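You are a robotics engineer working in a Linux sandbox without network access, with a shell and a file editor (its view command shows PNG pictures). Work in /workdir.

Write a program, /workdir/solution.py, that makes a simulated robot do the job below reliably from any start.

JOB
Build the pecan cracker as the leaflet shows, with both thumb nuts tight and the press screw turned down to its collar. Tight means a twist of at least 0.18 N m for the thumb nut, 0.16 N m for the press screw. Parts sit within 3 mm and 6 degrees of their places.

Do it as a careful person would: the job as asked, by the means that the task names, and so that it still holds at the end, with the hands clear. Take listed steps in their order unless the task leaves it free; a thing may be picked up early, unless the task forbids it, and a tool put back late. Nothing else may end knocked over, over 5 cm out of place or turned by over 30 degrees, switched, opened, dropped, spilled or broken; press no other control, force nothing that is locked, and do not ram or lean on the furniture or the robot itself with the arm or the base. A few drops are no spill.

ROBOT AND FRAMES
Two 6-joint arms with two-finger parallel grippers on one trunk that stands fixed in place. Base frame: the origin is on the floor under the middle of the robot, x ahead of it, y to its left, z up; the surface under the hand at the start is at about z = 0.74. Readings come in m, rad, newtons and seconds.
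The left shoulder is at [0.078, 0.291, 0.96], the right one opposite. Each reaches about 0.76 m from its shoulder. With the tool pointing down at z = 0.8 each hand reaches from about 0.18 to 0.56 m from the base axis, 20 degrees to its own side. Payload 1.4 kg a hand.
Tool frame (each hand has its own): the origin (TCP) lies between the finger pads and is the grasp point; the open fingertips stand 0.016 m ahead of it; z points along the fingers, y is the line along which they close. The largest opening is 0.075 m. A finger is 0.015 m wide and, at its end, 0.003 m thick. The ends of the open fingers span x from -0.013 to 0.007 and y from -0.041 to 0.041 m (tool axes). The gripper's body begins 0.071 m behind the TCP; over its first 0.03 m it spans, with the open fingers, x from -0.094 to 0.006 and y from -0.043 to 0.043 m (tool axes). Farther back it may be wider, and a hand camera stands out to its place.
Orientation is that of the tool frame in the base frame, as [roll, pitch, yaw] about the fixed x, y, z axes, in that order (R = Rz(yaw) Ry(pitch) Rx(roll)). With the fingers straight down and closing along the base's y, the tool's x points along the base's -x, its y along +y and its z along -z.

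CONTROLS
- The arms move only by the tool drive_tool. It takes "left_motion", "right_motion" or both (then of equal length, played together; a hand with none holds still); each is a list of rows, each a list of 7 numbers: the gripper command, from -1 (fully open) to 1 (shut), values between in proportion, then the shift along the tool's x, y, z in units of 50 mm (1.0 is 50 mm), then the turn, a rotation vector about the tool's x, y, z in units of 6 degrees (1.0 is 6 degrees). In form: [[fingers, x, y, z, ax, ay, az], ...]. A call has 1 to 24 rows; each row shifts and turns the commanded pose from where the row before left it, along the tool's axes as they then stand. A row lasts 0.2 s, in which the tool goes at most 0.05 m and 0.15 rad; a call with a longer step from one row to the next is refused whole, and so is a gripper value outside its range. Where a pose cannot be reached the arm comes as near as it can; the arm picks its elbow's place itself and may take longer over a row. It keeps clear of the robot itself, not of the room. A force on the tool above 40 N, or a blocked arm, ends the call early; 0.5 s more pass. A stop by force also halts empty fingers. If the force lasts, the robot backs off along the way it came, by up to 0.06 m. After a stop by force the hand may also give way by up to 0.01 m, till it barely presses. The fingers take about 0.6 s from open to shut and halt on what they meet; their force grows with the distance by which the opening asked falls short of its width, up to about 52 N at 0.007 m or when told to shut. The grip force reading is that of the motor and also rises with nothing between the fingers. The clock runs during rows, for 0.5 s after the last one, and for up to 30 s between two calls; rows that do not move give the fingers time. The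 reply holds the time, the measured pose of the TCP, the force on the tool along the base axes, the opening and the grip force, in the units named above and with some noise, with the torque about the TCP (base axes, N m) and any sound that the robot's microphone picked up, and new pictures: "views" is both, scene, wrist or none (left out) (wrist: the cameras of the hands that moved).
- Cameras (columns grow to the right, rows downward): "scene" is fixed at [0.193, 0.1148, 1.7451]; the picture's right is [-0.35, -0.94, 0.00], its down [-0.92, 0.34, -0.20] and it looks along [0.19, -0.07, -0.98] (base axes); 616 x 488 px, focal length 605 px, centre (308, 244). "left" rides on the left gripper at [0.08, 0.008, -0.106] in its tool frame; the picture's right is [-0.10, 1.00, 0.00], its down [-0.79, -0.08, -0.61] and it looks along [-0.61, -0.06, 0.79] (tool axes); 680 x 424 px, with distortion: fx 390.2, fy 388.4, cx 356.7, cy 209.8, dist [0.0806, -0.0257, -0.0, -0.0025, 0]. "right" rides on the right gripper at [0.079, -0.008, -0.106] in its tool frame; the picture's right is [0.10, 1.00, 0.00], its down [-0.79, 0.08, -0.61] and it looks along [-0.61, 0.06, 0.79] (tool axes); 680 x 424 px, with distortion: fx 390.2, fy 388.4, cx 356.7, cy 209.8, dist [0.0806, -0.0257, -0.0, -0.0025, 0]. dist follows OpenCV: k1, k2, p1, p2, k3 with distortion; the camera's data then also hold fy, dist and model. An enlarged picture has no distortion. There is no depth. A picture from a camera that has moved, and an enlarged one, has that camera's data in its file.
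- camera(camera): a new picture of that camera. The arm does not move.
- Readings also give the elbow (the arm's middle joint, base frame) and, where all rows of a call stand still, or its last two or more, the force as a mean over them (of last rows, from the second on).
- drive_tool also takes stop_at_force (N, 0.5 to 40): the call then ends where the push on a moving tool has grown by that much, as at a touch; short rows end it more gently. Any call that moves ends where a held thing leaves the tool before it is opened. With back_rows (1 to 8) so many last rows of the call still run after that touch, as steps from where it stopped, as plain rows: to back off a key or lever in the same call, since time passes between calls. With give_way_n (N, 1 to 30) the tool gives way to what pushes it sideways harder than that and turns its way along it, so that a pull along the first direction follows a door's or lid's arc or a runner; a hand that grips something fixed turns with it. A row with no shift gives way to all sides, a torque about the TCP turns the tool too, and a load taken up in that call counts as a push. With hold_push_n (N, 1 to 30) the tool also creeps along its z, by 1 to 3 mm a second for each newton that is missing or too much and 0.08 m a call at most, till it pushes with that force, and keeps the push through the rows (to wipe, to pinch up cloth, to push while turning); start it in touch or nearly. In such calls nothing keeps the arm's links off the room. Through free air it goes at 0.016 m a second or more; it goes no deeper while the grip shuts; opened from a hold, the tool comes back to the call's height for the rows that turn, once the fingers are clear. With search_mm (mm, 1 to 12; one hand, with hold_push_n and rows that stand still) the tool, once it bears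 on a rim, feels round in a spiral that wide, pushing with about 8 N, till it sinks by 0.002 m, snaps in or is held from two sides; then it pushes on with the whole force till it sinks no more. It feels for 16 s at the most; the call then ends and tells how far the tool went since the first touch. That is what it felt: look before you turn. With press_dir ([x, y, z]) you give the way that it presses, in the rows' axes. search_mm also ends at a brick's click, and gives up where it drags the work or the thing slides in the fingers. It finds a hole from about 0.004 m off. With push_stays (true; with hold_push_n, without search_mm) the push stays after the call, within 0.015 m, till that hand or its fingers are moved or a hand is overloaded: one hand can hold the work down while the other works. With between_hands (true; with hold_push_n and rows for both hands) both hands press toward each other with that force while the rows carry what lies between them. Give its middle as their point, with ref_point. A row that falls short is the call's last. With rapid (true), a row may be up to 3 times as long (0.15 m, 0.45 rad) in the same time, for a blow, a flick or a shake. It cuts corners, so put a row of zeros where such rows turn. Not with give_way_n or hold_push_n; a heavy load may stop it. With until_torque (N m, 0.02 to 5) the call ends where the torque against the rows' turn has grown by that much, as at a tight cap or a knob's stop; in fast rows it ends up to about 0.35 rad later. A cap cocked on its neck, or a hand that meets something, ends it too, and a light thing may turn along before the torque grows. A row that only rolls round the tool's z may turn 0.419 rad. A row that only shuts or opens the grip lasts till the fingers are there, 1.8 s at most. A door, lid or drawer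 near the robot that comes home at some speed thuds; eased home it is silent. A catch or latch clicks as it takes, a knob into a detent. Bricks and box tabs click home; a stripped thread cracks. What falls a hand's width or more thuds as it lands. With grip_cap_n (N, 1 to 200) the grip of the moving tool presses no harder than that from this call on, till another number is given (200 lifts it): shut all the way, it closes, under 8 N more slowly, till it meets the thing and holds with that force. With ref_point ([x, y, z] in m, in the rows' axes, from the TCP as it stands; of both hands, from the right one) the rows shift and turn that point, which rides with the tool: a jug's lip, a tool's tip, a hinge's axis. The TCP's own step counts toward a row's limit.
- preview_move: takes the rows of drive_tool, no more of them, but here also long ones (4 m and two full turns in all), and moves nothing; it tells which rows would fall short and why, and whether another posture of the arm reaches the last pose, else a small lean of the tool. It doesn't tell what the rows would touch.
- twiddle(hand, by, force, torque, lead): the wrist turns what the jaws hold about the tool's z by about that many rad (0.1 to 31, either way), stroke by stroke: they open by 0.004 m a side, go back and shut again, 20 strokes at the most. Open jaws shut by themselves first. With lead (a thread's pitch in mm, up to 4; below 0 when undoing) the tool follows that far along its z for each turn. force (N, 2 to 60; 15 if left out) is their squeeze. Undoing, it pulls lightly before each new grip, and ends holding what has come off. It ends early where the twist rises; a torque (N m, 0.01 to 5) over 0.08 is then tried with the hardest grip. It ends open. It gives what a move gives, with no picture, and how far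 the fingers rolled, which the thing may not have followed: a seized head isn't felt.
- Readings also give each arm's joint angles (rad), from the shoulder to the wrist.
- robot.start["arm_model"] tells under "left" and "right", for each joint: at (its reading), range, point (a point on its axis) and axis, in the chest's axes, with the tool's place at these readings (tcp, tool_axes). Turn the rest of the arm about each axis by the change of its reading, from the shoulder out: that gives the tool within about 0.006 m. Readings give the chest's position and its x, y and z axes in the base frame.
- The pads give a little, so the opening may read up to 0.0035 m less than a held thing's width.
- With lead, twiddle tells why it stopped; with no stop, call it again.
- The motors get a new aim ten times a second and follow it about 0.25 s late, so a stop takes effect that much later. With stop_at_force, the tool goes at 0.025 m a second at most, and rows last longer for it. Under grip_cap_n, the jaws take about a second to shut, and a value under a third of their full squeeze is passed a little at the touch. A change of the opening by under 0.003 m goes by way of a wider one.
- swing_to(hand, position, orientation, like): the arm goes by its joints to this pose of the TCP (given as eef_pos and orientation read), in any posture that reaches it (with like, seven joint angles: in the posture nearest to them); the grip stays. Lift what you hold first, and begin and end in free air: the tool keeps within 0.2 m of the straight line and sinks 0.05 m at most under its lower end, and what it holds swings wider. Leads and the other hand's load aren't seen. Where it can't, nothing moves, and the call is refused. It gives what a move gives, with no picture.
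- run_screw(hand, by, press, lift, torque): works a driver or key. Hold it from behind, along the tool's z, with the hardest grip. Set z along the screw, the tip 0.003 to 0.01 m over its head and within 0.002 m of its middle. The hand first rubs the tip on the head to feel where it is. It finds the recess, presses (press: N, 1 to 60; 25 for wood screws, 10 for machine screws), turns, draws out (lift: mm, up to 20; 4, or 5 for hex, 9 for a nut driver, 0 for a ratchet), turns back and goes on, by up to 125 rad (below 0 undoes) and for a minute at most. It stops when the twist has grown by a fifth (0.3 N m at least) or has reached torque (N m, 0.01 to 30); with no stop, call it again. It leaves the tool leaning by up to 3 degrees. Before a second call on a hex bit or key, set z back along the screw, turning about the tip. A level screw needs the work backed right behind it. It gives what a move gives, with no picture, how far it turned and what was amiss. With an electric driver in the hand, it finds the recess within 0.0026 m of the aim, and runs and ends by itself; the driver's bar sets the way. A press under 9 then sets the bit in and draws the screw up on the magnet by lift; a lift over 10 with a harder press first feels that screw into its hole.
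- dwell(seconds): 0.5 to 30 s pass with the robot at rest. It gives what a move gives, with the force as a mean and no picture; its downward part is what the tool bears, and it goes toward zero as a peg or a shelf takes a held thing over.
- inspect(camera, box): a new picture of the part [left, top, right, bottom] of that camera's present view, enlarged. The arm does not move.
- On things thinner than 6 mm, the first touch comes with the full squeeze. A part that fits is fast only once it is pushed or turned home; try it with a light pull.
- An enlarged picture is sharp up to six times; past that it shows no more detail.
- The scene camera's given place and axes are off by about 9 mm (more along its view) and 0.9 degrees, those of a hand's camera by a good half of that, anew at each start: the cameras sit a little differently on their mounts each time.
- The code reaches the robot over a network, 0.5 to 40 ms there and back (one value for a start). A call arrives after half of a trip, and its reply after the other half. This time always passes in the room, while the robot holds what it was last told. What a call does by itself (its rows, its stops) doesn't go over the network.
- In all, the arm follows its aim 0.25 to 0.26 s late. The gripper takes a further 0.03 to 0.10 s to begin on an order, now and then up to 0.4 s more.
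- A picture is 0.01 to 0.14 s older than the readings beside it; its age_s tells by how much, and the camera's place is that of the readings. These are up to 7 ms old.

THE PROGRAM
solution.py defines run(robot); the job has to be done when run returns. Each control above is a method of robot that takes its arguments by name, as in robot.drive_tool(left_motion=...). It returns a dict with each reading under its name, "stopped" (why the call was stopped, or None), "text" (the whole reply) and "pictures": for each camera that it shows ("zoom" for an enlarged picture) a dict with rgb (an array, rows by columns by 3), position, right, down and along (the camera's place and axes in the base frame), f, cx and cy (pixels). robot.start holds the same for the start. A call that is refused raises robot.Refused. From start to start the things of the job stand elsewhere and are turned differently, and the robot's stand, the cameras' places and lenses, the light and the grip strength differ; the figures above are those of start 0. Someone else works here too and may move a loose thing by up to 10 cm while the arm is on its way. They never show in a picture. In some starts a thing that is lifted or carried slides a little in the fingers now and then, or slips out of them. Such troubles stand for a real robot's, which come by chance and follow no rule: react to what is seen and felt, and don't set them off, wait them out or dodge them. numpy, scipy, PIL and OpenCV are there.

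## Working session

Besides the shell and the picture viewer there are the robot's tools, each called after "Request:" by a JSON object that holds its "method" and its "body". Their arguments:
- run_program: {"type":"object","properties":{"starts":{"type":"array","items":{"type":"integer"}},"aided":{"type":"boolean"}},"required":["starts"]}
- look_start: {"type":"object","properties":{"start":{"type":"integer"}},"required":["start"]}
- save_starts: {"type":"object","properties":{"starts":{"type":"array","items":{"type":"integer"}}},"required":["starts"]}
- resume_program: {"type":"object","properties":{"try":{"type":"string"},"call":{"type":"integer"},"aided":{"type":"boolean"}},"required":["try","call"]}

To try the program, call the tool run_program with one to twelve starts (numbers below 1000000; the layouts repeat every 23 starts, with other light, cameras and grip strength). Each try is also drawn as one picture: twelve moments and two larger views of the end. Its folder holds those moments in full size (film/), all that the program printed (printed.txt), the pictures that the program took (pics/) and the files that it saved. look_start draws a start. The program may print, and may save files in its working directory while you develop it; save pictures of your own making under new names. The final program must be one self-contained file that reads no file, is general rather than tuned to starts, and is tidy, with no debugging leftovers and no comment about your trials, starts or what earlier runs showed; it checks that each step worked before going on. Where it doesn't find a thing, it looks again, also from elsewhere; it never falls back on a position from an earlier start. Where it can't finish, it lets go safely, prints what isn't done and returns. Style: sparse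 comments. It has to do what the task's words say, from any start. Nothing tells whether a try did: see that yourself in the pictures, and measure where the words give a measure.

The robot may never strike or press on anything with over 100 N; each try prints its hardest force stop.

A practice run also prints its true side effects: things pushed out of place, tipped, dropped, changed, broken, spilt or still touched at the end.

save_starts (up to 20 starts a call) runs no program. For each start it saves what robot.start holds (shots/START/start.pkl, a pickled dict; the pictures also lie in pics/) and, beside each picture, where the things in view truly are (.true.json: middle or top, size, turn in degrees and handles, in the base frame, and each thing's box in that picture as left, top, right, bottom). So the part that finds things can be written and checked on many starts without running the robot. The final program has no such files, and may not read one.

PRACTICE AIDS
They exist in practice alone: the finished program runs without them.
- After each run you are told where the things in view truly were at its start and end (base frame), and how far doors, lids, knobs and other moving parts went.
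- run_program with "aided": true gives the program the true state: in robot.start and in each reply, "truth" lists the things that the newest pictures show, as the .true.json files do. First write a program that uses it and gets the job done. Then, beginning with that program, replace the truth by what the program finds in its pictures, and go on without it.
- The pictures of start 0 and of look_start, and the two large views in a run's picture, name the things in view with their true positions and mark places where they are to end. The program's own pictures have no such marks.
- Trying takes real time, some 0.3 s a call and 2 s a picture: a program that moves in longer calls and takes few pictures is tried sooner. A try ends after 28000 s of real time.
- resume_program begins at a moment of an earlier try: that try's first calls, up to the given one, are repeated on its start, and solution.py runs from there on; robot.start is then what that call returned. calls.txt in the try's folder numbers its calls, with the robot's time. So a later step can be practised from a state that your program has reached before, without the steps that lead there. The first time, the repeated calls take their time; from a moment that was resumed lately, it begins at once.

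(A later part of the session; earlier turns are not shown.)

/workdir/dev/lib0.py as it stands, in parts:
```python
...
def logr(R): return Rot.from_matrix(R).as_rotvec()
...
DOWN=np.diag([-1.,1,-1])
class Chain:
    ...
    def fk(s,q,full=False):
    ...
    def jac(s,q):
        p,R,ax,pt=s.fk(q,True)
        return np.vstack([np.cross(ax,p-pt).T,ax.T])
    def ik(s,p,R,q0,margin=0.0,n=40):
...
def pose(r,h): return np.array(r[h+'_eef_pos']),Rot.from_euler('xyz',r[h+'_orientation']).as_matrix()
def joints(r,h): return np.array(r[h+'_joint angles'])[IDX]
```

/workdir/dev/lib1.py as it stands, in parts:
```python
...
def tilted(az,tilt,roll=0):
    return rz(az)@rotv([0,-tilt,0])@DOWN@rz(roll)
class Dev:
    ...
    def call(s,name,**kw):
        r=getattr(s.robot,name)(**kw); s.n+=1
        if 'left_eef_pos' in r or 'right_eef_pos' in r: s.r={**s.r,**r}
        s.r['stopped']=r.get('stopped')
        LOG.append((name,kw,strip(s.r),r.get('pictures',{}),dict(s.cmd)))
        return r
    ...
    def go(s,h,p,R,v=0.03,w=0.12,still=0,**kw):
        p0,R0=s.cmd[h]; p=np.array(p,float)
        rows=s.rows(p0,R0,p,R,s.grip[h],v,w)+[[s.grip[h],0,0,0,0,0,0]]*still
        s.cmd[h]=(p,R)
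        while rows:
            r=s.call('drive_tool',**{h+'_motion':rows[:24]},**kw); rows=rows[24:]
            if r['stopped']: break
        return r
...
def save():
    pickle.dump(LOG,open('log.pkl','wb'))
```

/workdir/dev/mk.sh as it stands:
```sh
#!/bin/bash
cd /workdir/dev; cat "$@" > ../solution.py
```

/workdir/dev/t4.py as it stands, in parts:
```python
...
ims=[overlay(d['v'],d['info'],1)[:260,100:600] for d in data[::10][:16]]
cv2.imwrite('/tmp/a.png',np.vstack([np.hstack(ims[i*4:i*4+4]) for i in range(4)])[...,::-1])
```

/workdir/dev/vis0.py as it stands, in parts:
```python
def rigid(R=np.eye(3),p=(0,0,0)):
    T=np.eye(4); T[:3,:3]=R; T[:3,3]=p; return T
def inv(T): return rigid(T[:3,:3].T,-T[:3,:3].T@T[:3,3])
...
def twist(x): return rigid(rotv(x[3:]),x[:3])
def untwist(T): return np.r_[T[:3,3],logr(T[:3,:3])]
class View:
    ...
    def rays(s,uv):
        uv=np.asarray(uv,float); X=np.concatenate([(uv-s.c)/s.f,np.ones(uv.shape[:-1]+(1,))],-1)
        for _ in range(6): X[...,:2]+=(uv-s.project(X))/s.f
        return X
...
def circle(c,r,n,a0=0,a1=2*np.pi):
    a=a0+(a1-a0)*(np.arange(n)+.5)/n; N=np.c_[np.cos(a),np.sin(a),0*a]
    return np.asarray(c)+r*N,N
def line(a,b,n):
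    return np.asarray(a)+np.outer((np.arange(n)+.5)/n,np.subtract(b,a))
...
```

```bash
cd /workdir/dev; sed -i "s/^G=dict.*/G=dict(L=.0945,W=.0435,rc=.016,h=.0161,post=.060,rp=.0074,zs=.0905,rs=.0038,zt=.117,zth=.106,rt=.003,ro=.021,ri=.0159,rb=.0145,zr=.025,hp=.0182)/" vis0.py
cat > t6.py <<'E'
exec(open('lib0.py').read()); exec(open('vis0.py').read())
D=pickle.load(open('cal.pkl','rb'))
def grav(C,q):
    p,R,ax,pt=C.fk(q,True)
    coms=[None,(pt[1]+pt[2])/2,(pt[2]+pt[3])/2,pt[4],pt[5],p+R@[-.044,0,-.1]]; m=[0,1.3,1.0,.4,.35,.7]
    return np.array([sum(m[k]*ax[i]@np.cross(coms[k]-pt[i],[0,0,-9.8]) for k in range(max(i,1),6)) for i in range(6)])
for run in ('005_start9','005_start3'):
  L=pickle.load(open(f'../runs/{run}/log.pkl','rb'))
  for h in ('left','right'):
    C=Chain(L[0][2]['arm_model'][h],np.array([0,0,.96]))
    Q=np.array([C.ik(*pose(l[2],h),joints(l[2],h))[0] for l in L])
    ds=[d for d in D if d['run']==run and d['h']==h and d['score']>.78]
    X0=inv(rigid(*pose(ds[0]['r'],h)[::-1]))@ds[0]['T']
    for d in ds:
        T=d['T']@inv(X0); d['q']=C.ik(T[:3,3],T[:3,:3],joints(d['r'],h))[0]; d['g']=grav(C,d['q']); d['Lh']=np.linalg.cholesky(d['H']).T
    def play(b):
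        s=Q[0].copy(); out=[]
        for q in Q: s=np.clip(s,q-b,q+b); out.append(s-q)
        return np.array(out)
    def res(x,mode,raw=False):
        out=[]; P=play(np.abs(x[21:27])) if 'b' in mode else None
        for d in ds:
            q=d['q']+x[:6]
            if 'g' in mode: q=q+x[15:21]*d['g']
            if 'b' in mode: q=q+P[d['i']]
            p,R=C.fk(q); Tc=rigid(R,p)@X0@twist(x[6:12]); B=d['B']@twist(np.r_[x[12:14],0,0,0,x[14]])
            if raw:
                Tt=B@inv(d['M'])@inv(X0@twist(x[6:12])); out.append(np.r_[(Tt[:3,3]-p)*1e3,np.degrees(logr(Tt[:3,:3]@R.T))]); continue
            e=untwist(inv(d['M'])@inv(Tc)@B); e[:3]+=np.cross(e[3:],[0,0,.1])
            out.append(e/[.0005,.0005,.0005,.004,.004,.004])
        if raw: return np.array(out)
        return np.r_[np.ravel(out),x[:6]/.05,x[6:9]/.006,x[9:12]/.01,x[12:14]/.0004,x[14]/.006,x[15:21]/.02,x[21:27]/.02]
    print(run,h,len(ds))
    for mode in ('','g','b','gb'):
        x0=np.zeros(27); x0[21:]=.003
        s=least_squares(res,x0,args=(mode,),loss='soft_l1',x_scale=.001,max_nfev=15); x=s.x
        print('  ',mode,round(s.cost),'rms',np.round(res(x,mode,True).std(0),2),'off',np.round(np.degrees(x[:6]),1),'cam',np.round(x[6:9]*1e3,1),np.round(np.degrees(x[9:12]),1))
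    print('      flex',np.round(np.degrees(x[15:21]),2),'play',np.round(np.degrees(np.abs(x[21:])),2),'g',np.round(np.mean([d['g'] for d in ds],0),2))
E
time python3 t6.py
```

```text
005_start9 left 29
    108 rms [0.74 0.9  0.66 0.13 0.1  0.15] off [-0.1 -0.4  0.1 -1.   0.8  2. ] cam [-2.2 -1.7  6. ] [ 0.4  1.1 -1.3]
   g 91 rms [0.73 0.82 0.76 0.1  0.1  0.15] off [ 0.8 -1.2  0.2 -1.6  0.8  2.5] cam [-2.6 -1.1  5.6] [ 0.4  1.2 -1.4]
   b 55 rms [0.4  0.3  0.59 0.08 0.1  0.1 ] off [ 0.7 -0.4  1.4 -2.3  0.8  2.7] cam [-2.4  2.1  1.6] [ 0.4  1.1 -1.3]
   gb 72 rms [0.44 0.45 0.58 0.11 0.08 0.11] off [-0.3 -0.3 -0.1 -1.5  0.7  1.9] cam [-2.2 -0.   3.7] [ 0.3  1.1 -1.3]
      flex [0.   0.01 0.08 0.08 0.45 0.  ] play [0.15 0.04 0.01 0.01 0.12 0.07] g [ 0.   10.32  5.14  0.33 -0.    0.  ]
005_start9 right 39
    105 rms [0.74 0.85 0.52 0.16 0.13 0.14] off [ 0.3  0.3  0.3 -1.3  0.4 -2.2] cam [-3.   4.4 -6.7] [ 0.1  1.1 -1.4]
   g 136 rms [0.93 1.03 0.44 0.22 0.21 0.13] off [ 0.7 -0.  -0.  -0.4  0.4 -1.5] cam [-1.7  1.2 -4.1] [ 0.   0.8 -1.2]
   b 57 rms [0.38 0.45 0.57 0.14 0.11 0.08] off [ 0.5  0.1  0.8 -1.6  0.4 -5. ] cam [ 2.7  5.  -7.3] [ 0.1 -0.5  0.7]
   gb 96 rms [0.59 0.7  0.35 0.22 0.2  0.08] off [ 0.7  0.  -0.  -0.4  0.4 -1.4] cam [-1.4  1.6 -4.5] [-0.   0.7 -1.2]
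      flex [-0.    0.04 -0.11  0.02  0.24  0.  ] play [0.17 0.05 0.   0.04 0.15 0.1 ] g [ 0.    9.17  5.13  0.32  0.01 -0.  ]
005_start3 left 39
    88 rms [0.73 0.78 0.47 0.09 0.12 0.14] off [ 1.  -0.3  1.  -2.8  0.  -2. ] cam [ -2.1   2.2 -13.3] [ 0.2 -0.   0.1]
   g 111 rms [0.82 1.03 0.36 0.15 0.15 0.15] off [ 0.9 -0.  -0.1 -1.3  0.  -0.6] cam [-0.8 -2.5 -9.8] [ 0.1 -0.2  0.6]
   b 40 rms [0.26 0.27 0.37 0.08 0.09 0.06] off [ 0.9 -0.1  0.8 -2.7 -0.1 -2. ] cam [ -2.    2.2 -13.5] [ 0.1 -0.   0.1]
   gb 36 rms [0.28 0.29 0.32 0.1  0.08 0.06] off [ 0.8 -1.3  0.3 -2.6 -0.1 -1.5] cam [ -1.    1.  -12.3] [ 0.1 -0.3  0.5]
      flex [ 0.    0.09  0.15  0.19  0.86 -0.  ] play [0.16 0.06 0.02 0.03 0.11 0.06] g [0.   9.39 5.1  0.31 0.01 0.  ]
005_start3 right 39
    100 rms [0.72 0.88 0.6  0.13 0.12 0.16] off [-0.6  0.2  0.6 -0.2  0.1  0.8] cam [ 2.7  8.1 -0.5] [ 0.3 -0.2  0.2]
   g 97 rms [0.71 0.85 0.59 0.12 0.12 0.16] off [-0.7 -0.1  0.8 -0.1  0.1  1.1] cam [2.4 6.9 1. ] [ 0.3 -0.  -0. ]
   b 37 rms [0.31 0.38 0.52 0.1  0.1  0.07] off [-0.5  0.4  0.4 -0.1  0.1  1.1] cam [ 2.1  8.2 -0.9] [ 0.2 -0.   0.1]
   gb 36 rms [0.3  0.37 0.5  0.1  0.09 0.07] off [-0.6  0.1  0.4 -0.   0.1  1.2] cam [2.1 7.2 0.2] [0.2 0.  0. ]
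      flex [ 0.    0.03 -0.02  0.48  0.58 -0.  ] play [0.16 0.06 0.   0.02 0.06 0.07] g [0.   8.94 5.13 0.35 0.04 0.  ]
real	3m20.281s
user	3m7.716s
sys	0m0.395s
```

```bash
cd /workdir/dev; cat > t7.py <<'E'
exec(open('lib0.py').read())
for run in ('005_start9','005_start3'):
  L=pickle.load(open(f'../runs/{run}/log.pkl','rb'))
  for h in ('left','right'):
    C=Chain(L[0][2]['arm_model'][h],np.array([0,0,.96]))
    Q=np.array([C.ik(*pose(l[2],h),joints(l[2],h))[0] for l in L]); Qc=np.array([C.ik(*l[4][h],joints(l[2],h))[0] for l in L])
    E=np.degrees(Q-Qc); dq=np.degrees(np.diff(Qc,axis=0,prepend=Qc[:1])); still=np.array([bool(l[3]) for l in L])
    print(run,h)
    for j in range(6):
        a=E[still&(dq[:,j]>2),j]; b=E[still&(dq[:,j]<-2),j]
        print('  j',j,'up %.2f +-%.2f (%d)  down %.2f +-%.2f (%d)'%(a.mean(),a.std(),len(a),b.mean(),b.std(),len(b)))
E
python3 t7.py
cat > e4.py <<'E'
def run(robot):
    D=Dev(robot); rad=np.radians; h='left'; C=D.C[h]
    try:
        D.go('right',[0.2,-0.45,0.97],DOWN)
        p=np.array([.36,.05,.90]); R=tilted(-.7,0)
        D.go(h,p,R,still=3); q0=C.ik(p,R,joints(D.r,h))[0]
        cur=[q0.copy()]
        def meas(): return C.ik(*pose(D.r,h),joints(D.r,h))[0]
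        def path(qs,still=0):
            rows=[]
            for q in qs:
                a=C.fk(q); rows+=D.rows(*D.cmd[h],*a,-1,n=1); D.cmd[h]=a
            D.call('drive_tool',left_motion=rows+[[-1,0,0,0,0,0,0]]*still)
        def rep(tag): print(tag,np.round(np.degrees(meas()-q0),2))
        one=np.ones(6)
        for sg in (1,-1):
            for k in range(3):
                path([q0-sg*rad(a)*one for a in (1,2,3,3,3,2.5,2,1.5,1,.5,0)],2); rep(f'approach {sg}')
        for k in range(12):
            path([q0+rad(.25*k)*one]); rep(f'creep {.25*k}')
        for k in range(3):
            off=np.random.default_rng(k).uniform(-2,2,6)
            path([q0+rad(off)],2); rep('kick')
            path([q0+rad(a)*one*(-1)**(i//2) for i,a in enumerate(np.repeat(np.linspace(2,.3,11),2))]+[q0],1); rep('dither2')
        for k in range(3):
            off=np.random.default_rng(k).uniform(-2,2,6)
            path([q0+rad(off)],2); rep('kick')
            path([q0+rad(a)*one*(-1)**i for i,a in enumerate(np.linspace(2.5,.3,22))]+[q0],1); rep('dither1')
        for a in (.6,.9,1.2,1.5,1.8,2.1,2.4,-.6,-.9,-1.2,-1.5,-1.8,-2.1,-2.4):
            q=meas(); path([q+rad(a)*one,q]); print('pulse',a,np.round(np.degrees(meas()-q),2))
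    finally: save()
E
./mk.sh lib0.py lib1.py e4.py
```

```text
005_start9 left
  j 0 up -0.29 +-0.14 (4)  down 0.39 +-0.12 (7)
  j 1 up -1.13 +-0.44 (11)  down 1.97 +-0.36 (9)
  j 2 up -0.87 +-0.75 (13)  down 1.12 +-0.71 (13)
  j 3 up -0.98 +-0.38 (10)  down 0.83 +-0.54 (14)
  j 4 up -0.76 +-0.08 (5)  down 0.79 +-0.16 (6)
  j 5 up -0.90 +-0.12 (10)  down 0.95 +-0.17 (10)
005_start9 right
  j 0 up -0.29 +-0.08 (7)  down 0.28 +-0.14 (8)
  j 1 up -0.92 +-0.89 (14)  down 1.39 +-0.39 (12)
  j 2 up -0.58 +-0.47 (17)  down 0.69 +-0.76 (13)
  j 3 up -0.63 +-0.53 (7)  down 0.88 +-0.30 (11)
  j 4 up -0.57 +-0.15 (6)  down 0.91 +-0.16 (5)
  j 5 up -0.86 +-0.19 (15)  down 0.99 +-0.51 (12)
005_start3 left
  j 0 up -0.26 +-0.07 (6)  down 0.40 +-0.13 (9)
  j 1 up -1.12 +-0.18 (10)  down 1.80 +-0.26 (10)
  j 2 up -0.71 +-0.30 (15)  down 1.08 +-0.20 (14)
  j 3 up -0.83 +-0.20 (6)  down 0.53 +-0.17 (12)
  j 4 up -0.71 +-0.06 (4)  down 0.78 +-0.12 (6)
  j 5 up -0.71 +-0.13 (12)  down 0.72 +-0.09 (13)
005_start3 right
  j 0 up -0.43 +-0.13 (9)  down 0.16 +-0.21 (8)
  j 1 up -0.98 +-0.79 (12)  down 1.33 +-0.70 (12)
  j 2 up -0.42 +-0.58 (13)  down 1.33 +-0.59 (11)
  j 3 up -0.98 +-0.42 (5)  down 0.38 +-0.17 (11)
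  j 4 up -0.76 +-0.16 (6)  down 0.75 +-0.12 (5)
  j 5 up -0.70 +-0.15 (13)  down 0.94 +-0.49 (13)
```

Request:
{"method": "run_program", "body": {"starts": [3]}}

```text
start 3: the program crashed; ended at 33 s after 21 calls; force stops 0; side effects: none; picture: runs/006_start3/film.png
truly, at the start (base frame, m): cracker base middle [0.376, -0.011, 0.798], turned -49.0 degrees; anvil cup middle [0.201, 0.083, 0.753], turned 128.0 degrees; cracker bridge middle [0.443, 0.168, 0.752], turned -139.0 degrees; thumb nut middle [0.526, -0.187, 0.748], turned -115.0 degrees; thumb nut middle [0.205, -0.056, 0.748], turned 88.0 degrees; press screw middle [0.217, -0.194, 0.777], turned 120.0 degrees; oak block middle [0.405, -0.24, 0.76], turned -90.0 degrees; cracker leaflet middle [0.639, 0.132, 0.873], turned -87.0 degrees
truly, at the end (base frame, m): cracker base middle [0.376, -0.011, 0.798], turned -49.0 degrees; anvil cup middle [0.201, 0.083, 0.753], turned 128.0 degrees; cracker bridge middle [0.443, 0.168, 0.752], turned -139.0 degrees; thumb nut middle [0.526, -0.187, 0.748], turned -115.0 degrees; thumb nut middle [0.205, -0.056, 0.748], turned 88.0 degrees; press screw middle [0.217, -0.194, 0.777], turned 120.0 degrees; cracker leaflet middle [0.639, 0.132, 0.873], turned -87.0 degrees; oak block middle [0.405, -0.24, 0.76], turned -90.0 degrees
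approach 1 [-0.38 -1.11 -1.16 -0.41 -0.65 -0.58]
approach 1 [-0.51 -1.17 -0.57 -0.88 -0.54 -0.83]
approach 1 [-0.41 -0.95 -1.27 -0.4  -0.65 -0.61]
approach -1 [0.41 1.84 0.91 0.58 0.82 0.55]
approach -1 [0.59 1.64 1.49 0.25 0.64 0.67]
approach -1 [0.58 1.65 1.57 0.17 0.75 0.72]
creep 0.0 [0.6  1.6  1.62 0.11 0.81 0.68]
creep 0.25 [0.61 1.61 1.56 0.17 0.81 0.69]
creep 0.5 [0.65 1.57 1.6  0.21 0.86 0.79]
creep 0.75 [0.79 1.59 1.56 0.24 0.86 0.82]
creep 1.0 [0.92 1.66 1.46 0.38 0.97 0.83]
creep 1.25 [0.95 1.62 1.56 0.33 1.09 0.75]
creep 1.5 [1.01 1.65 1.49 0.59 1.09 0.8 ]
creep 1.75 [1.2  1.54 1.68 0.86 1.12 1.1 ]
creep 2.0 [1.47 1.56 1.71 1.15 1.22 1.21]
creep 2.25 [1.71 1.55 2.16 1.19 1.43 1.33]
creep 2.5 [2.15 1.49 2.36 1.6  1.8  2.17]
creep 2.75 [2.17 1.59 2.54 1.84 1.9  2.19]
Traceback (most recent call last):
  File "solution.py", line 122, in run
    path([q0+rad(off)],2); rep('kick')
    ~~~~^^^^^^^^^^^^^^^^^
  File "solution.py", line 112, in path
    D.call('drive_tool',left_motion=rows+[[-1,0,0,0,0,0,0]]*still)
    ~~~~~~^^^^^^^^^^^^^^^^^^^^^^^^^^^^^^^^^^^^^^^^^^^^^^^^^^^^^^^^
  File "solution.py", line 62, in call
    r=getattr(s.robot,name)(**kw); s.n+=1
Refused: row 1 steps farther than a row can; nothing moved
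```

```bash
cd /workdir; d=$(ls -d runs/* | tail -1); head -22 $d/printed.txt
```

```text
approach 1 [-0.38 -1.11 -1.16 -0.41 -0.65 -0.58]
approach 1 [-0.51 -1.17 -0.57 -0.88 -0.54 -0.83]
approach 1 [-0.41 -0.95 -1.27 -0.4  -0.65 -0.61]
approach -1 [0.41 1.84 0.91 0.58 0.82 0.55]
approach -1 [0.59 1.64 1.49 0.25 0.64 0.67]
approach -1 [0.58 1.65 1.57 0.17 0.75 0.72]
creep 0.0 [0.6  1.6  1.62 0.11 0.81 0.68]
creep 0.25 [0.61 1.61 1.56 0.17 0.81 0.69]
creep 0.5 [0.65 1.57 1.6  0.21 0.86 0.79]
creep 0.75 [0.79 1.59 1.56 0.24 0.86 0.82]
creep 1.0 [0.92 1.66 1.46 0.38 0.97 0.83]
creep 1.25 [0.95 1.62 1.56 0.33 1.09 0.75]
creep 1.5 [1.01 1.65 1.49 0.59 1.09 0.8 ]
creep 1.75 [1.2  1.54 1.68 0.86 1.12 1.1 ]
creep 2.0 [1.47 1.56 1.71 1.15 1.22 1.21]
creep 2.25 [1.71 1.55 2.16 1.19 1.43 1.33]
creep 2.5 [2.15 1.49 2.36 1.6  1.8  2.17]
creep 2.75 [2.17 1.59 2.54 1.84 1.9  2.19]
Traceback (most recent call last):
```

```bash
cd /workdir/dev; cat >> lib1.py <<'E'
def qmeas(C,r,h):
    q=joints(r,h); p,R=pose(r,h); p1,R1=C.fk(q); J=C.jac(q)
    w=np.r_[[1/.00005]*3,[1/.0004]*3]; A=np.vstack([J*w[:,None],np.eye(6)/.0006])
    return q+np.linalg.lstsq(A,np.r_[np.r_[p-p1,logr(R@R1.T)]*w,np.zeros(6)],rcond=None)[0]
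E
cat > e4.py <<'E'
def run(robot):
    D=Dev(robot); rad=np.radians; h='left'; C=D.C[h]; out=[]
    try:
        D.go('right',[0.2,-0.45,0.97],DOWN)
        p=np.array([.36,.05,.90]); R=tilted(-.7,0)
        D.go(h,p,R,still=3); q0=C.ik(p,R,joints(D.r,h))[0]
        def meas(): return qmeas(C,D.r,h)
        def path(qs,still=0,tag=''):
            rows=[]
            for q in qs:
                a=C.fk(q); rows+=D.rows(*D.cmd[h],*a,-1,v=.045,w=.14); D.cmd[h]=a
            D.call('drive_tool',left_motion=(rows+[[-1,0,0,0,0,0,0]]*still)[:24])
            out.append((tag,np.degrees(np.array(qs)-q0),np.degrees(meas()-q0),D.r['left_contact_force'],D.r['left_torque']))
        one=np.ones(6)
        for a in np.r_[0:3:.15,3:-3:-.15,-3:3:.15,3:0:-.15]: path([q0+rad(a)*one],tag='creep')
        for j in (1,2,3):
            for a in np.r_[0:3:.2,3:-3:-.2,-3:0:.2]: path([q0+rad(a)*np.eye(6)[j]],tag=f'single{j}')
        for k in range(4):
            off=np.random.default_rng(k).uniform(-2,2,6)
            path([q0+rad(off)],2,'kick')
            path([q0+rad(a)*one*(-1)**(i//2) for i,a in enumerate(np.repeat(np.linspace(2,.3,10),2))]+[q0],1,'dither2')
            path([q0-rad(off)],2,'kick')
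            path([q0+rad(a)*one*(-1)**i for i,a in enumerate(np.linspace(2,.3,18))]+[q0],1,'dither1')
        for a in (.6,.9,1.2,1.5,1.8,2.1,2.4,-.6,-.9,-1.2,-1.5,-1.8,-2.1,-2.4):
            q=meas(); path([q+rad(a)*one,q],tag='pulse')
    finally: save(); pickle.dump(out,open('out.pkl','wb'))
E
./mk.sh lib0.py lib1.py e4.py; python3 -c "import matplotlib"
```

```text
Traceback (most recent call last):
  File "<string>", line 1, in <module>
    import matplotlib
ModuleNotFoundError: No module named 'matplotlib'
```

Request:
{"method": "run_program", "body": {"starts": [3], "aided": true}}

```text
start 3: the program ran to its end; ended at 295 s after 332 calls; force stops 0; side effects: none; picture: runs/007_start3/film.png
truly, at the start (base frame, m): cracker base middle [0.376, -0.011, 0.798], turned -49.0 degrees; anvil cup middle [0.201, 0.083, 0.753], turned 128.0 degrees; cracker bridge middle [0.443, 0.168, 0.752], turned -139.0 degrees; thumb nut middle [0.526, -0.187, 0.748], turned -115.0 degrees; thumb nut middle [0.205, -0.056, 0.748], turned 88.0 degrees; press screw middle [0.217, -0.194, 0.777], turned 120.0 degrees; oak block middle [0.405, -0.24, 0.76], turned -90.0 degrees; cracker leaflet middle [0.639, 0.132, 0.873], turned -87.0 degrees
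truly, at the end (base frame, m): cracker base middle [0.376, -0.011, 0.798], turned -49.0 degrees; anvil cup middle [0.201, 0.083, 0.753], turned 128.0 degrees; cracker bridge middle [0.443, 0.168, 0.752], turned -139.0 degrees; thumb nut middle [0.526, -0.187, 0.748], turned -115.0 degrees; thumb nut middle [0.205, -0.056, 0.748], turned 88.0 degrees; press screw middle [0.217, -0.194, 0.777], turned 120.0 degrees; cracker leaflet middle [0.639, 0.132, 0.873], turned -87.0 degrees; oak block middle [0.405, -0.24, 0.76], turned -90.0 degrees; whole pecan middle [0.668, -0.229, 0.755], turned -4.0 degrees; whole pecan middle [0.689, -0.231, 0.754], turned 2.0 degrees
```

```bash
cd /workdir/dev; cat > plot.py <<'E'
import numpy as np, cv2
COL=[(200,0,0),(0,150,0),(0,0,220),(0,160,200),(160,0,160),(90,90,90),(200,160,0)]
def panel(series,title='',w=620,h=300,dots=True):
    im=np.full((h,w,3),255,np.uint8); xs=np.concatenate([s[0] for s in series]); ys=np.concatenate([s[1] for s in series])
    x0,x1,y0,y1=xs.min(),xs.max()+1e-9,ys.min(),ys.max()+1e-9
    f=lambda x,y:np.c_[45+(np.asarray(x)-x0)/(x1-x0)*(w-55),h-20-(np.asarray(y)-y0)/(y1-y0)*(h-40)].astype(int)
    def ticks(a,b):
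        s=10**np.floor(np.log10((b-a)/3)); s*=5 if (b-a)/s>20 else 2 if (b-a)/s>10 else 1
        return np.arange(np.ceil(a/s),np.floor(b/s)+1)*s
    for y in ticks(y0,y1):
        p=f([x0,x1],[y,y]); cv2.line(im,tuple(p[0]),tuple(p[1]),(220,220,220)); cv2.putText(im,'%.4g'%y,(2,p[0,1]+4),0,.38,(0,0,0))
    for x in ticks(x0,x1):
        p=f([x,x],[y0,y1]); cv2.line(im,tuple(p[0]),tuple(p[1]),(220,220,220)); cv2.putText(im,'%.4g'%x,(p[0,0]-8,h-4),0,.38,(0,0,0))
    for k,s in enumerate(series):
        p=f(s[0],s[1])
        if len(s)<3: cv2.polylines(im,[p],False,COL[k%7],1,cv2.LINE_AA)
        if dots:
            for a in p: cv2.circle(im,tuple(a),2,COL[k%7],-1)
    cv2.putText(im,title,(50,14),0,.5,(0,0,0)); return im
def grid(ims,cols,name='/tmp/a.png'):
    ims=list(ims); h=max(i.shape[0] for i in ims); w=max(i.shape[1] for i in ims)
    ims=[np.pad(i,((0,h-i.shape[0]),(0,w-i.shape[1]),(0,0))) for i in ims]
    ims+=[np.zeros_like(ims[0])]*(-len(ims)%cols)
    cv2.imwrite(name,np.vstack([np.hstack(ims[i:i+cols]) for i in range(0,len(ims),cols)]))
E
cat > t8.py <<'E'
from lib0 import *; from plot import *; import glob
o=pickle.load(open(sorted(glob.glob('../runs/*/out.pkl'))[-1],'rb'))
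ims=[]
for j in range(6):
    S=[]
    for tag in ('creep',f'single{j}'):
        a=[(x[1][-1][j],x[2][j]) for x in o if x[0]==tag]
        if a: a=np.array(a); S.append((a[:,0],a[:,1]))
    ims.append(panel(S,f'joint {j}',500,380))
grid(ims,3)
prev=None
for x in o:
    if x[0][:4]=='dith': print(x[0],np.round(x[2],2))
    if x[0]=='pulse': print('pulse',np.round(x[1][0][0]-x[1][1][0],1),np.round(x[2]-prev,2))
    prev=x[2]
E
python3 t8.py
```

```text
dither2 [-0.08  0.38 -0.06 -0.06  0.11  0.11]
dither1 [-0.03  0.25 -0.05 -0.35 -0.09 -0.24]
dither2 [ 0.03  0.14 -0.47  0.4   0.1   0.07]
dither1 [-0.39  0.09  0.16 -0.12 -0.2  -0.29]
dither2 [-0.85 -0.37 -0.71 -0.43 -0.8  -0.82]
dither1 [-0.98 -0.56 -0.84 -0.5  -0.94 -0.98]
dither2 [-0.82 -0.24 -0.46 -0.48 -0.68 -0.8 ]
dither1 [-0.85 -0.31 -0.86 -0.54 -0.8  -0.94]
pulse 0.6 [-0.32  0.06 -0.08  0.01 -0.23 -0.13]
pulse 0.9 [-0.06  0.01 -0.02 -0.01 -0.    0.04]
pulse 1.2 [-0.21  0.02 -0.11  0.05 -0.   -0.08]
pulse 1.5 [-0.12 -0.03  0.04  0.08  0.   -0.  ]
pulse 1.8 [-0.21  0.    0.03  0.06  0.01 -0.03]
pulse 2.1 [-0.08  0.01 -0.01  0.22  0.07  0.13]
pulse 2.4 [-0.08  0.03 -0.01  0.31  0.15  0.1 ]
pulse -0.6 [-0.54 -0.04 -0.32  0.04 -0.14 -0.14]
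pulse -0.9 [-0.79  0.04 -0.36 -0.03 -0.38 -0.39]
pulse -1.2 [-0.72  0.01 -0.33 -0.17 -0.56 -0.34]
pulse -1.5 [-0.8  -0.01 -0.76 -0.18 -0.48 -0.5 ]
pulse -1.8 [-1.    0.02 -0.15 -0.63 -0.76 -0.6 ]
pulse -2.1 [-1.28 -0.05 -0.74 -0.32 -0.77 -0.86]
pulse -2.4 [-1.11  0.07 -2.46 -0.02 -1.31 -1.24]
```

View /tmp/a.png

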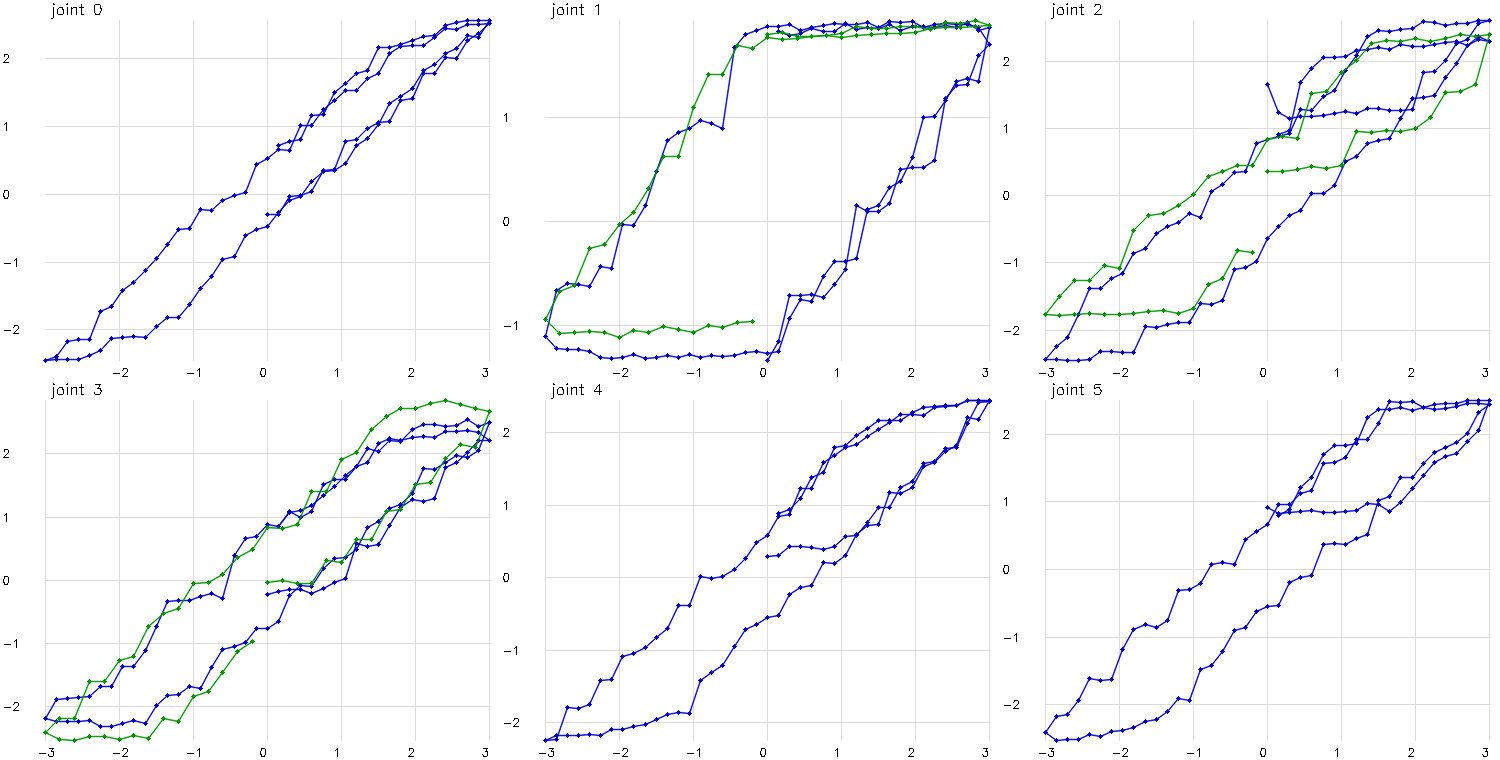

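```bash
cd /workdir/dev; cat > t9.py <<'E'
exec(open('lib0.py').read()); exec(open('lib1.py').read()); from plot import *
L=pickle.load(open('../runs/007_start3/log.pkl','rb'))[:290]; h='left'
C=Chain(L[0][2]['arm_model'][h],np.array([0,0,.96]))
Q=np.array([qmeas(C,l[2],h) for l in L]); Qc=np.array([C.ik(*l[4][h],joints(l[2],h))[0] for l in L])
W=np.array([np.r_[l[2][h+'_contact_force'],l[2][h+'_torque']] for l in L])
tau=np.array([C.jac(q).T@w for q,w in zip(Q,W)]); E=Q-Qc
for j in range(6):
    a=np.polyfit(E[:,j],tau[:,j],1); print(j,a,np.std(tau[:,j]-np.polyval(a,E[:,j])))
grid([panel([(np.degrees(E[:,j]),tau[:,j],0)],f'j{j}',400,260) for j in range(6)],3)
E
python3 t9.py
```

```text
0 [30.8615  0.0094] 0.20536198951392687
1 [19.9887  0.2036] 0.5313203699468066
2 [47.3581  0.1947] 0.7181309211630656
3 [-0.8081  0.2448] 0.66298254623614
4 [-6.5111  0.0221] 0.0916223955967758
5 [ 7.1844 -0.0085] 0.038026066388904885
```

View /tmp/a.png

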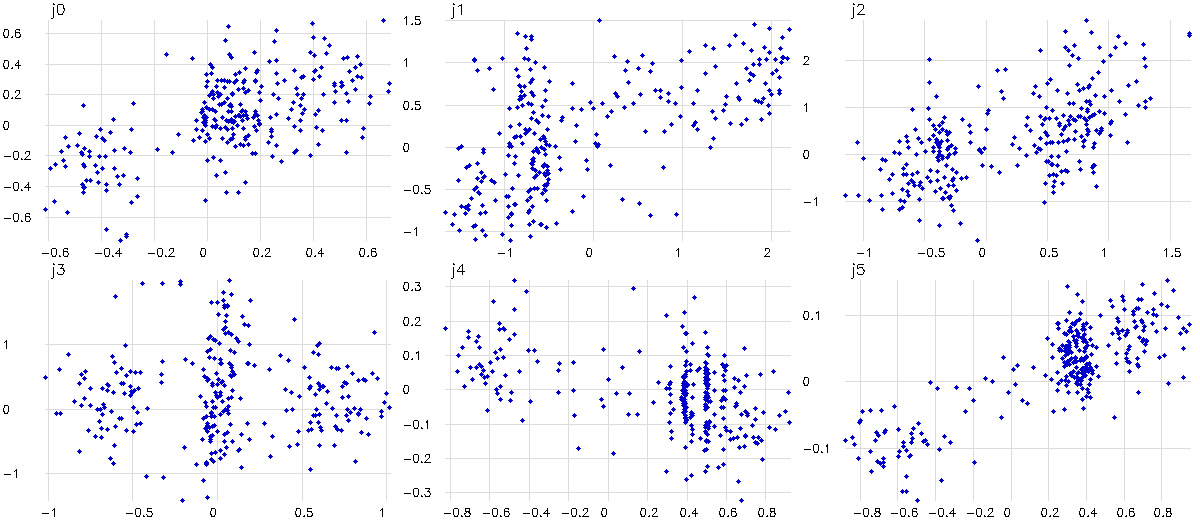

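```bash
cd /workdir/dev; cat >> t9.py <<'E'
print('linear regression W ~ E (per deg)')
A=np.c_[np.degrees(E),np.ones(len(E))]; B=np.linalg.lstsq(A,W,rcond=None)[0]; print(B.T,(W-A@B).std(0))
J=C.jac(Q.mean(0)); print('J^T B per rad'); print(np.round(J.T@B[:6].T*57.3,1))
print(np.round(np.linalg.inv(J.T)*np.array([80,80,80,10,10,10])/57.3,3))
print(np.round(np.linalg.pinv(J[:3].T)*np.array([80,80,80,10,10,10])/57.3,3))
E
python3 t9.py | tail -30
```

```text
0 [30.8615  0.0094] 0.20536198951392687
1 [19.9887  0.2036] 0.5313203699468066
2 [47.3581  0.1947] 0.7181309211630656
3 [-0.8081  0.2448] 0.66298254623614
4 [-6.5111  0.0221] 0.0916223955967758
5 [ 7.1844 -0.0085] 0.038026066388904885
linear regression W ~ E (per deg)
[[ 0.6737  1.6817 -2.3987 -1.1501 -0.7171 -0.2059 -0.0786]
 [-1.4978 -1.3708  1.8962  0.7531 -0.4761  0.5751  0.1626]
 [ 1.0624 -0.6672 -1.4682 -0.1742 -0.8109  0.201   0.0543]
 [ 0.006  -0.0026 -0.0072  0.0365  0.0367  0.0384 -0.0029]
 [ 0.053  -0.0048  0.0082  0.0446 -0.0681 -0.0103  0.0049]
 [-0.0294  0.0022 -0.0003  0.0082  0.0371  0.05   -0.0053]] [1.4471 1.2535 0.7239 0.0279 0.0263 0.0244]
J^T B per rad
[[ 17.6  -0.7   1.8   3.1  16.1  -9.7]
 [-25.    6.1  41.7  11.8  16.3  -1.4]
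 [-32.6 -25.9  64.2  26.3  11.5   6.7]
 [-14.9 -31.9  38.1  21.6  -0.5   8.8]
 [ -8.4   0.3  -1.6  -1.6  -3.8   5. ]
 [  0.1   0.1   0.2   0.8   4.3   2.1]]
[[-2.075  4.717 -7.795  0.383  0.004 -0.259]
 [-2.469 -3.976  6.57  -0.327  0.004 -0.309]
 [-0.    -0.715 -4.391  0.638  0.    -0.   ]
 [ 0.409  0.975 -1.436  0.17   0.133  0.053]
 [-0.344  1.156 -1.712  0.203 -0.112 -0.045]
 [-0.15   0.011 -0.018  0.002 -0.002  0.156]]
[[-1.94   0.73  -1.901 -0.316  0.104 -0.027]
 [-2.308 -0.605  1.59   0.264  0.124 -0.033]
 [ 0.004 -3.227 -0.679  0.198  0.001 -0.   ]]
```

```bash
cd /workdir/dev; cat > t10.py <<'E'
exec(open('lib0.py').read()); exec(open('vis0.py').read()); from plot import *
L=pickle.load(open('../runs/005_start3/log.pkl','rb'))
ims=[]
for i,h in ((126,'right'),(123,'right'),(124,'right'),(125,'right')):
    im=L[i][3][h]['rgb']; im=(255*(im/255.)**.6).astype(np.uint8)
    ims.append(cv2.resize(im[120:,60:620,::-1],None,fx=1.7,fy=1.7,interpolation=cv2.INTER_CUBIC))
grid(ims,2)
E
python3 t10.py
```

```text
(no output)
```

View /tmp/a.png

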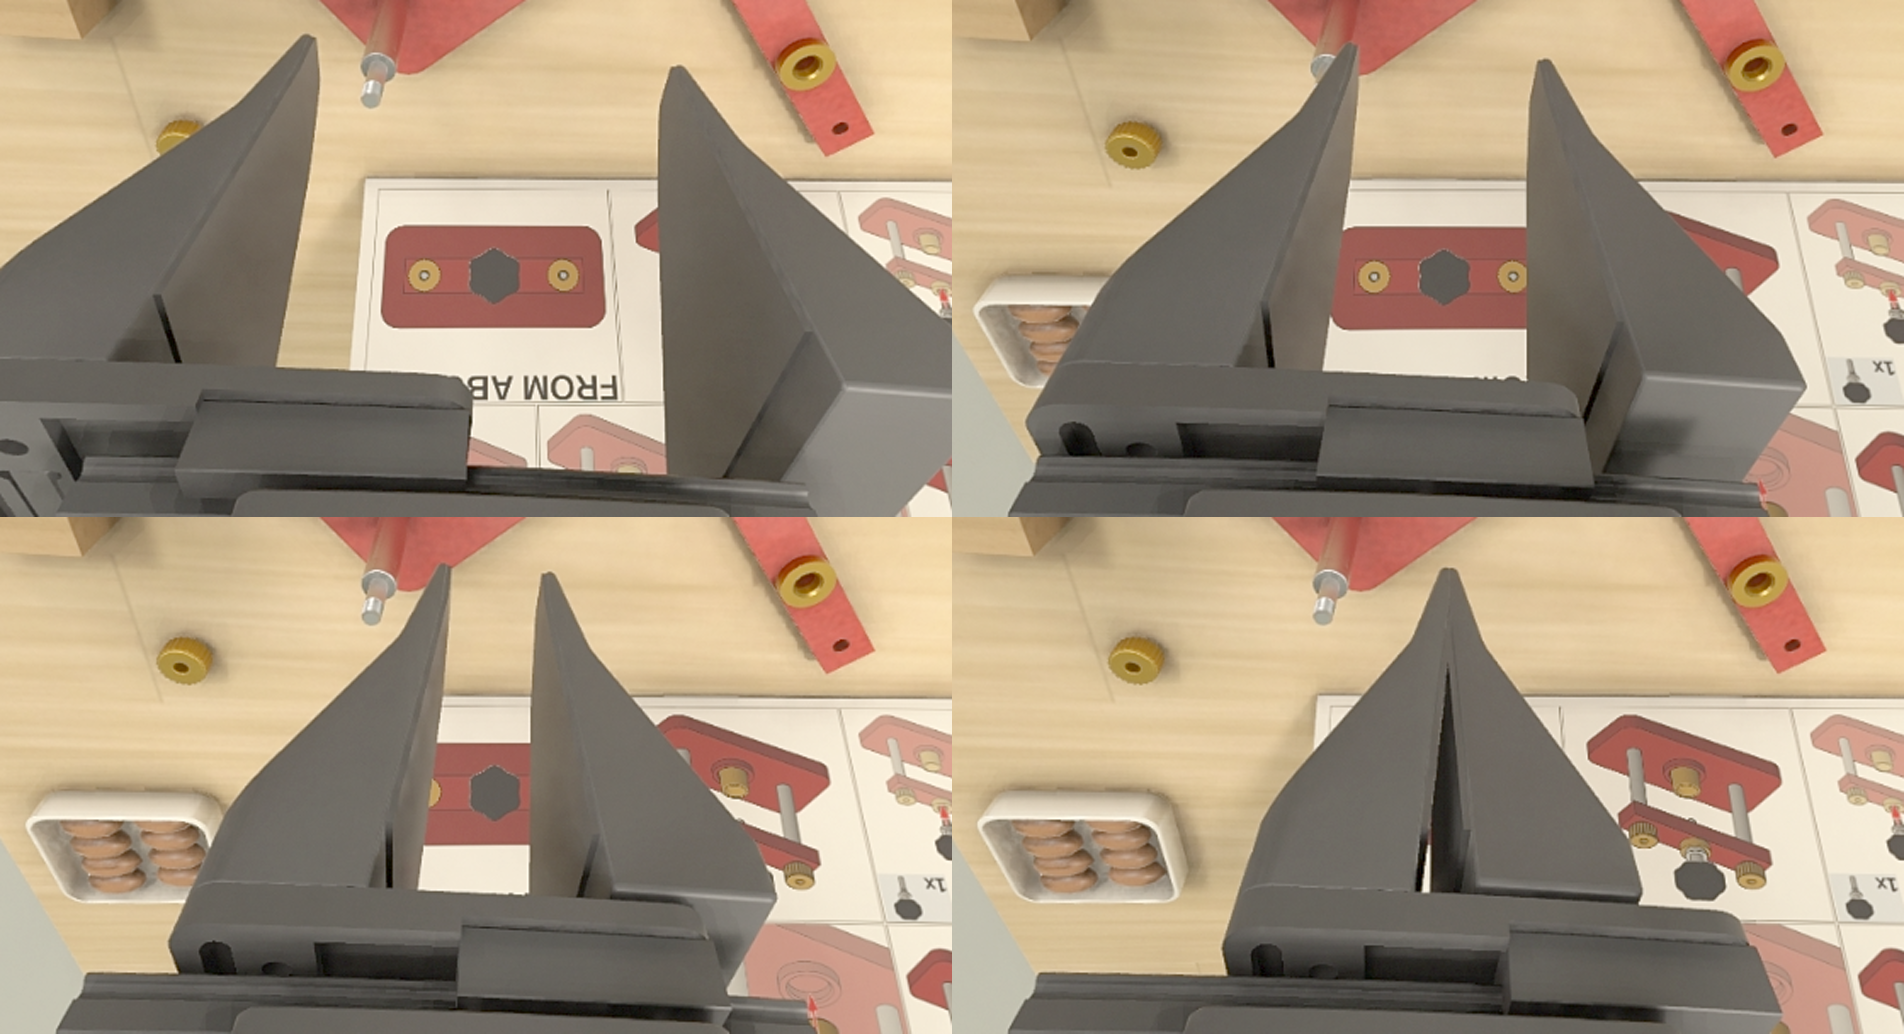

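```bash
cd /workdir/dev; cat > t11.py <<'E'
exec(open('lib0.py').read()); exec(open('vis0.py').read()); from plot import *
def tips(views):
    top=np.percentile([v.img.mean(2) for v in views],75,axis=0).astype(np.float32)
    dark=(top<.62*np.median(top[60:130,200:500])).astype(np.uint8)
    n,lab=cv2.connectedComponents(dark); m=np.isin(lab,[k for k in np.unique(lab[300:340]) if k])
    ys,xs=np.nonzero(m[:230]); mid=(xs[ys==ys.max()].min()+xs[ys==ys.max()].max())/2
    out=[]
    for side in (xs<mid,xs>mid):
        y0=ys[side].min(); x0=int(xs[side][ys[side]<y0+3].mean())
        patch=cv2.resize(top[y0-8:y0+12,x0-12:x0+13],None,fx=8,fy=8,interpolation=cv2.INTER_CUBIC)
        cut=(np.median(patch[:32])+np.percentile(patch,3))/2
        yy,xx=np.nonzero(patch<cut); ytop=yy.min()
        out.append([(xx[yy<ytop+24].mean()+.5)/8-.5+x0-12,ytop/8-.5+y0-8])
    return np.array(out),top
ims=[]
for run in ('005_start9','005_start3'):
    L=pickle.load(open(f'../runs/{run}/log.pkl','rb'))
    for h in ('left','right'):
        vs=[View(l[3][h]) for l in L[1:] if h in l[3] and l[2][h+'_gripper_width']>.074]
        for sub in (vs[0:8],vs[8:20],vs[20:]):
            t,top=tips(sub); r=sub[0].rays(t); print(run,h,t.ravel(),np.linalg.norm(r[0]-r[1]))
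        for p in t.astype(int): ims.append(cv2.resize(cv2.cvtColor(top[p[1]-8:p[1]+22,p[0]-15:p[0]+15].astype(np.uint8),cv2.COLOR_GRAY2BGR),None,fx=6,fy=6))
grid(ims,8)
E
python3 t11.py
```

```text
005_start9 left [239.9249 175.25   460.336  153.5   ] 0.5634853028220101
005_start9 left [239.8914 175.25   460.4255 153.5   ] 0.5637936560247301
005_start9 left [239.8796 175.25   460.3676 153.5   ] 0.5636774097662937
005_start9 right [249.0446 150.25   458.0653 169.75  ] 0.5342365820895836
005_start9 right [261.0456 142.5    458.0925 169.875 ] 0.5065657671670483
005_start9 right [248.9979 150.125  458.1677 169.875 ] 0.534669490661695Traceback (most recent call last):
  File "/workdir/dev/t11.py", line 21, in <module>
    t,top=tips(sub); r=sub[0].rays(t); print(run,h,t.ravel(),np.linalg.norm(r[0]-r[1]))
          ~~~~^^^^^
  File "/workdir/dev/t11.py", line 10, in tips
    patch=cv2.resize(top[y0-8:y0+12,x0-12:x0+13],None,fx=8,fy=8,interpolation=cv2.INTER_CUBIC)
cv2.error: OpenCV(4.12.0) /io/opencv/modules/imgproc/src/resize.cpp:4208: error: (-215:Assertion failed) !ssize.empty() in function 'resize'
```

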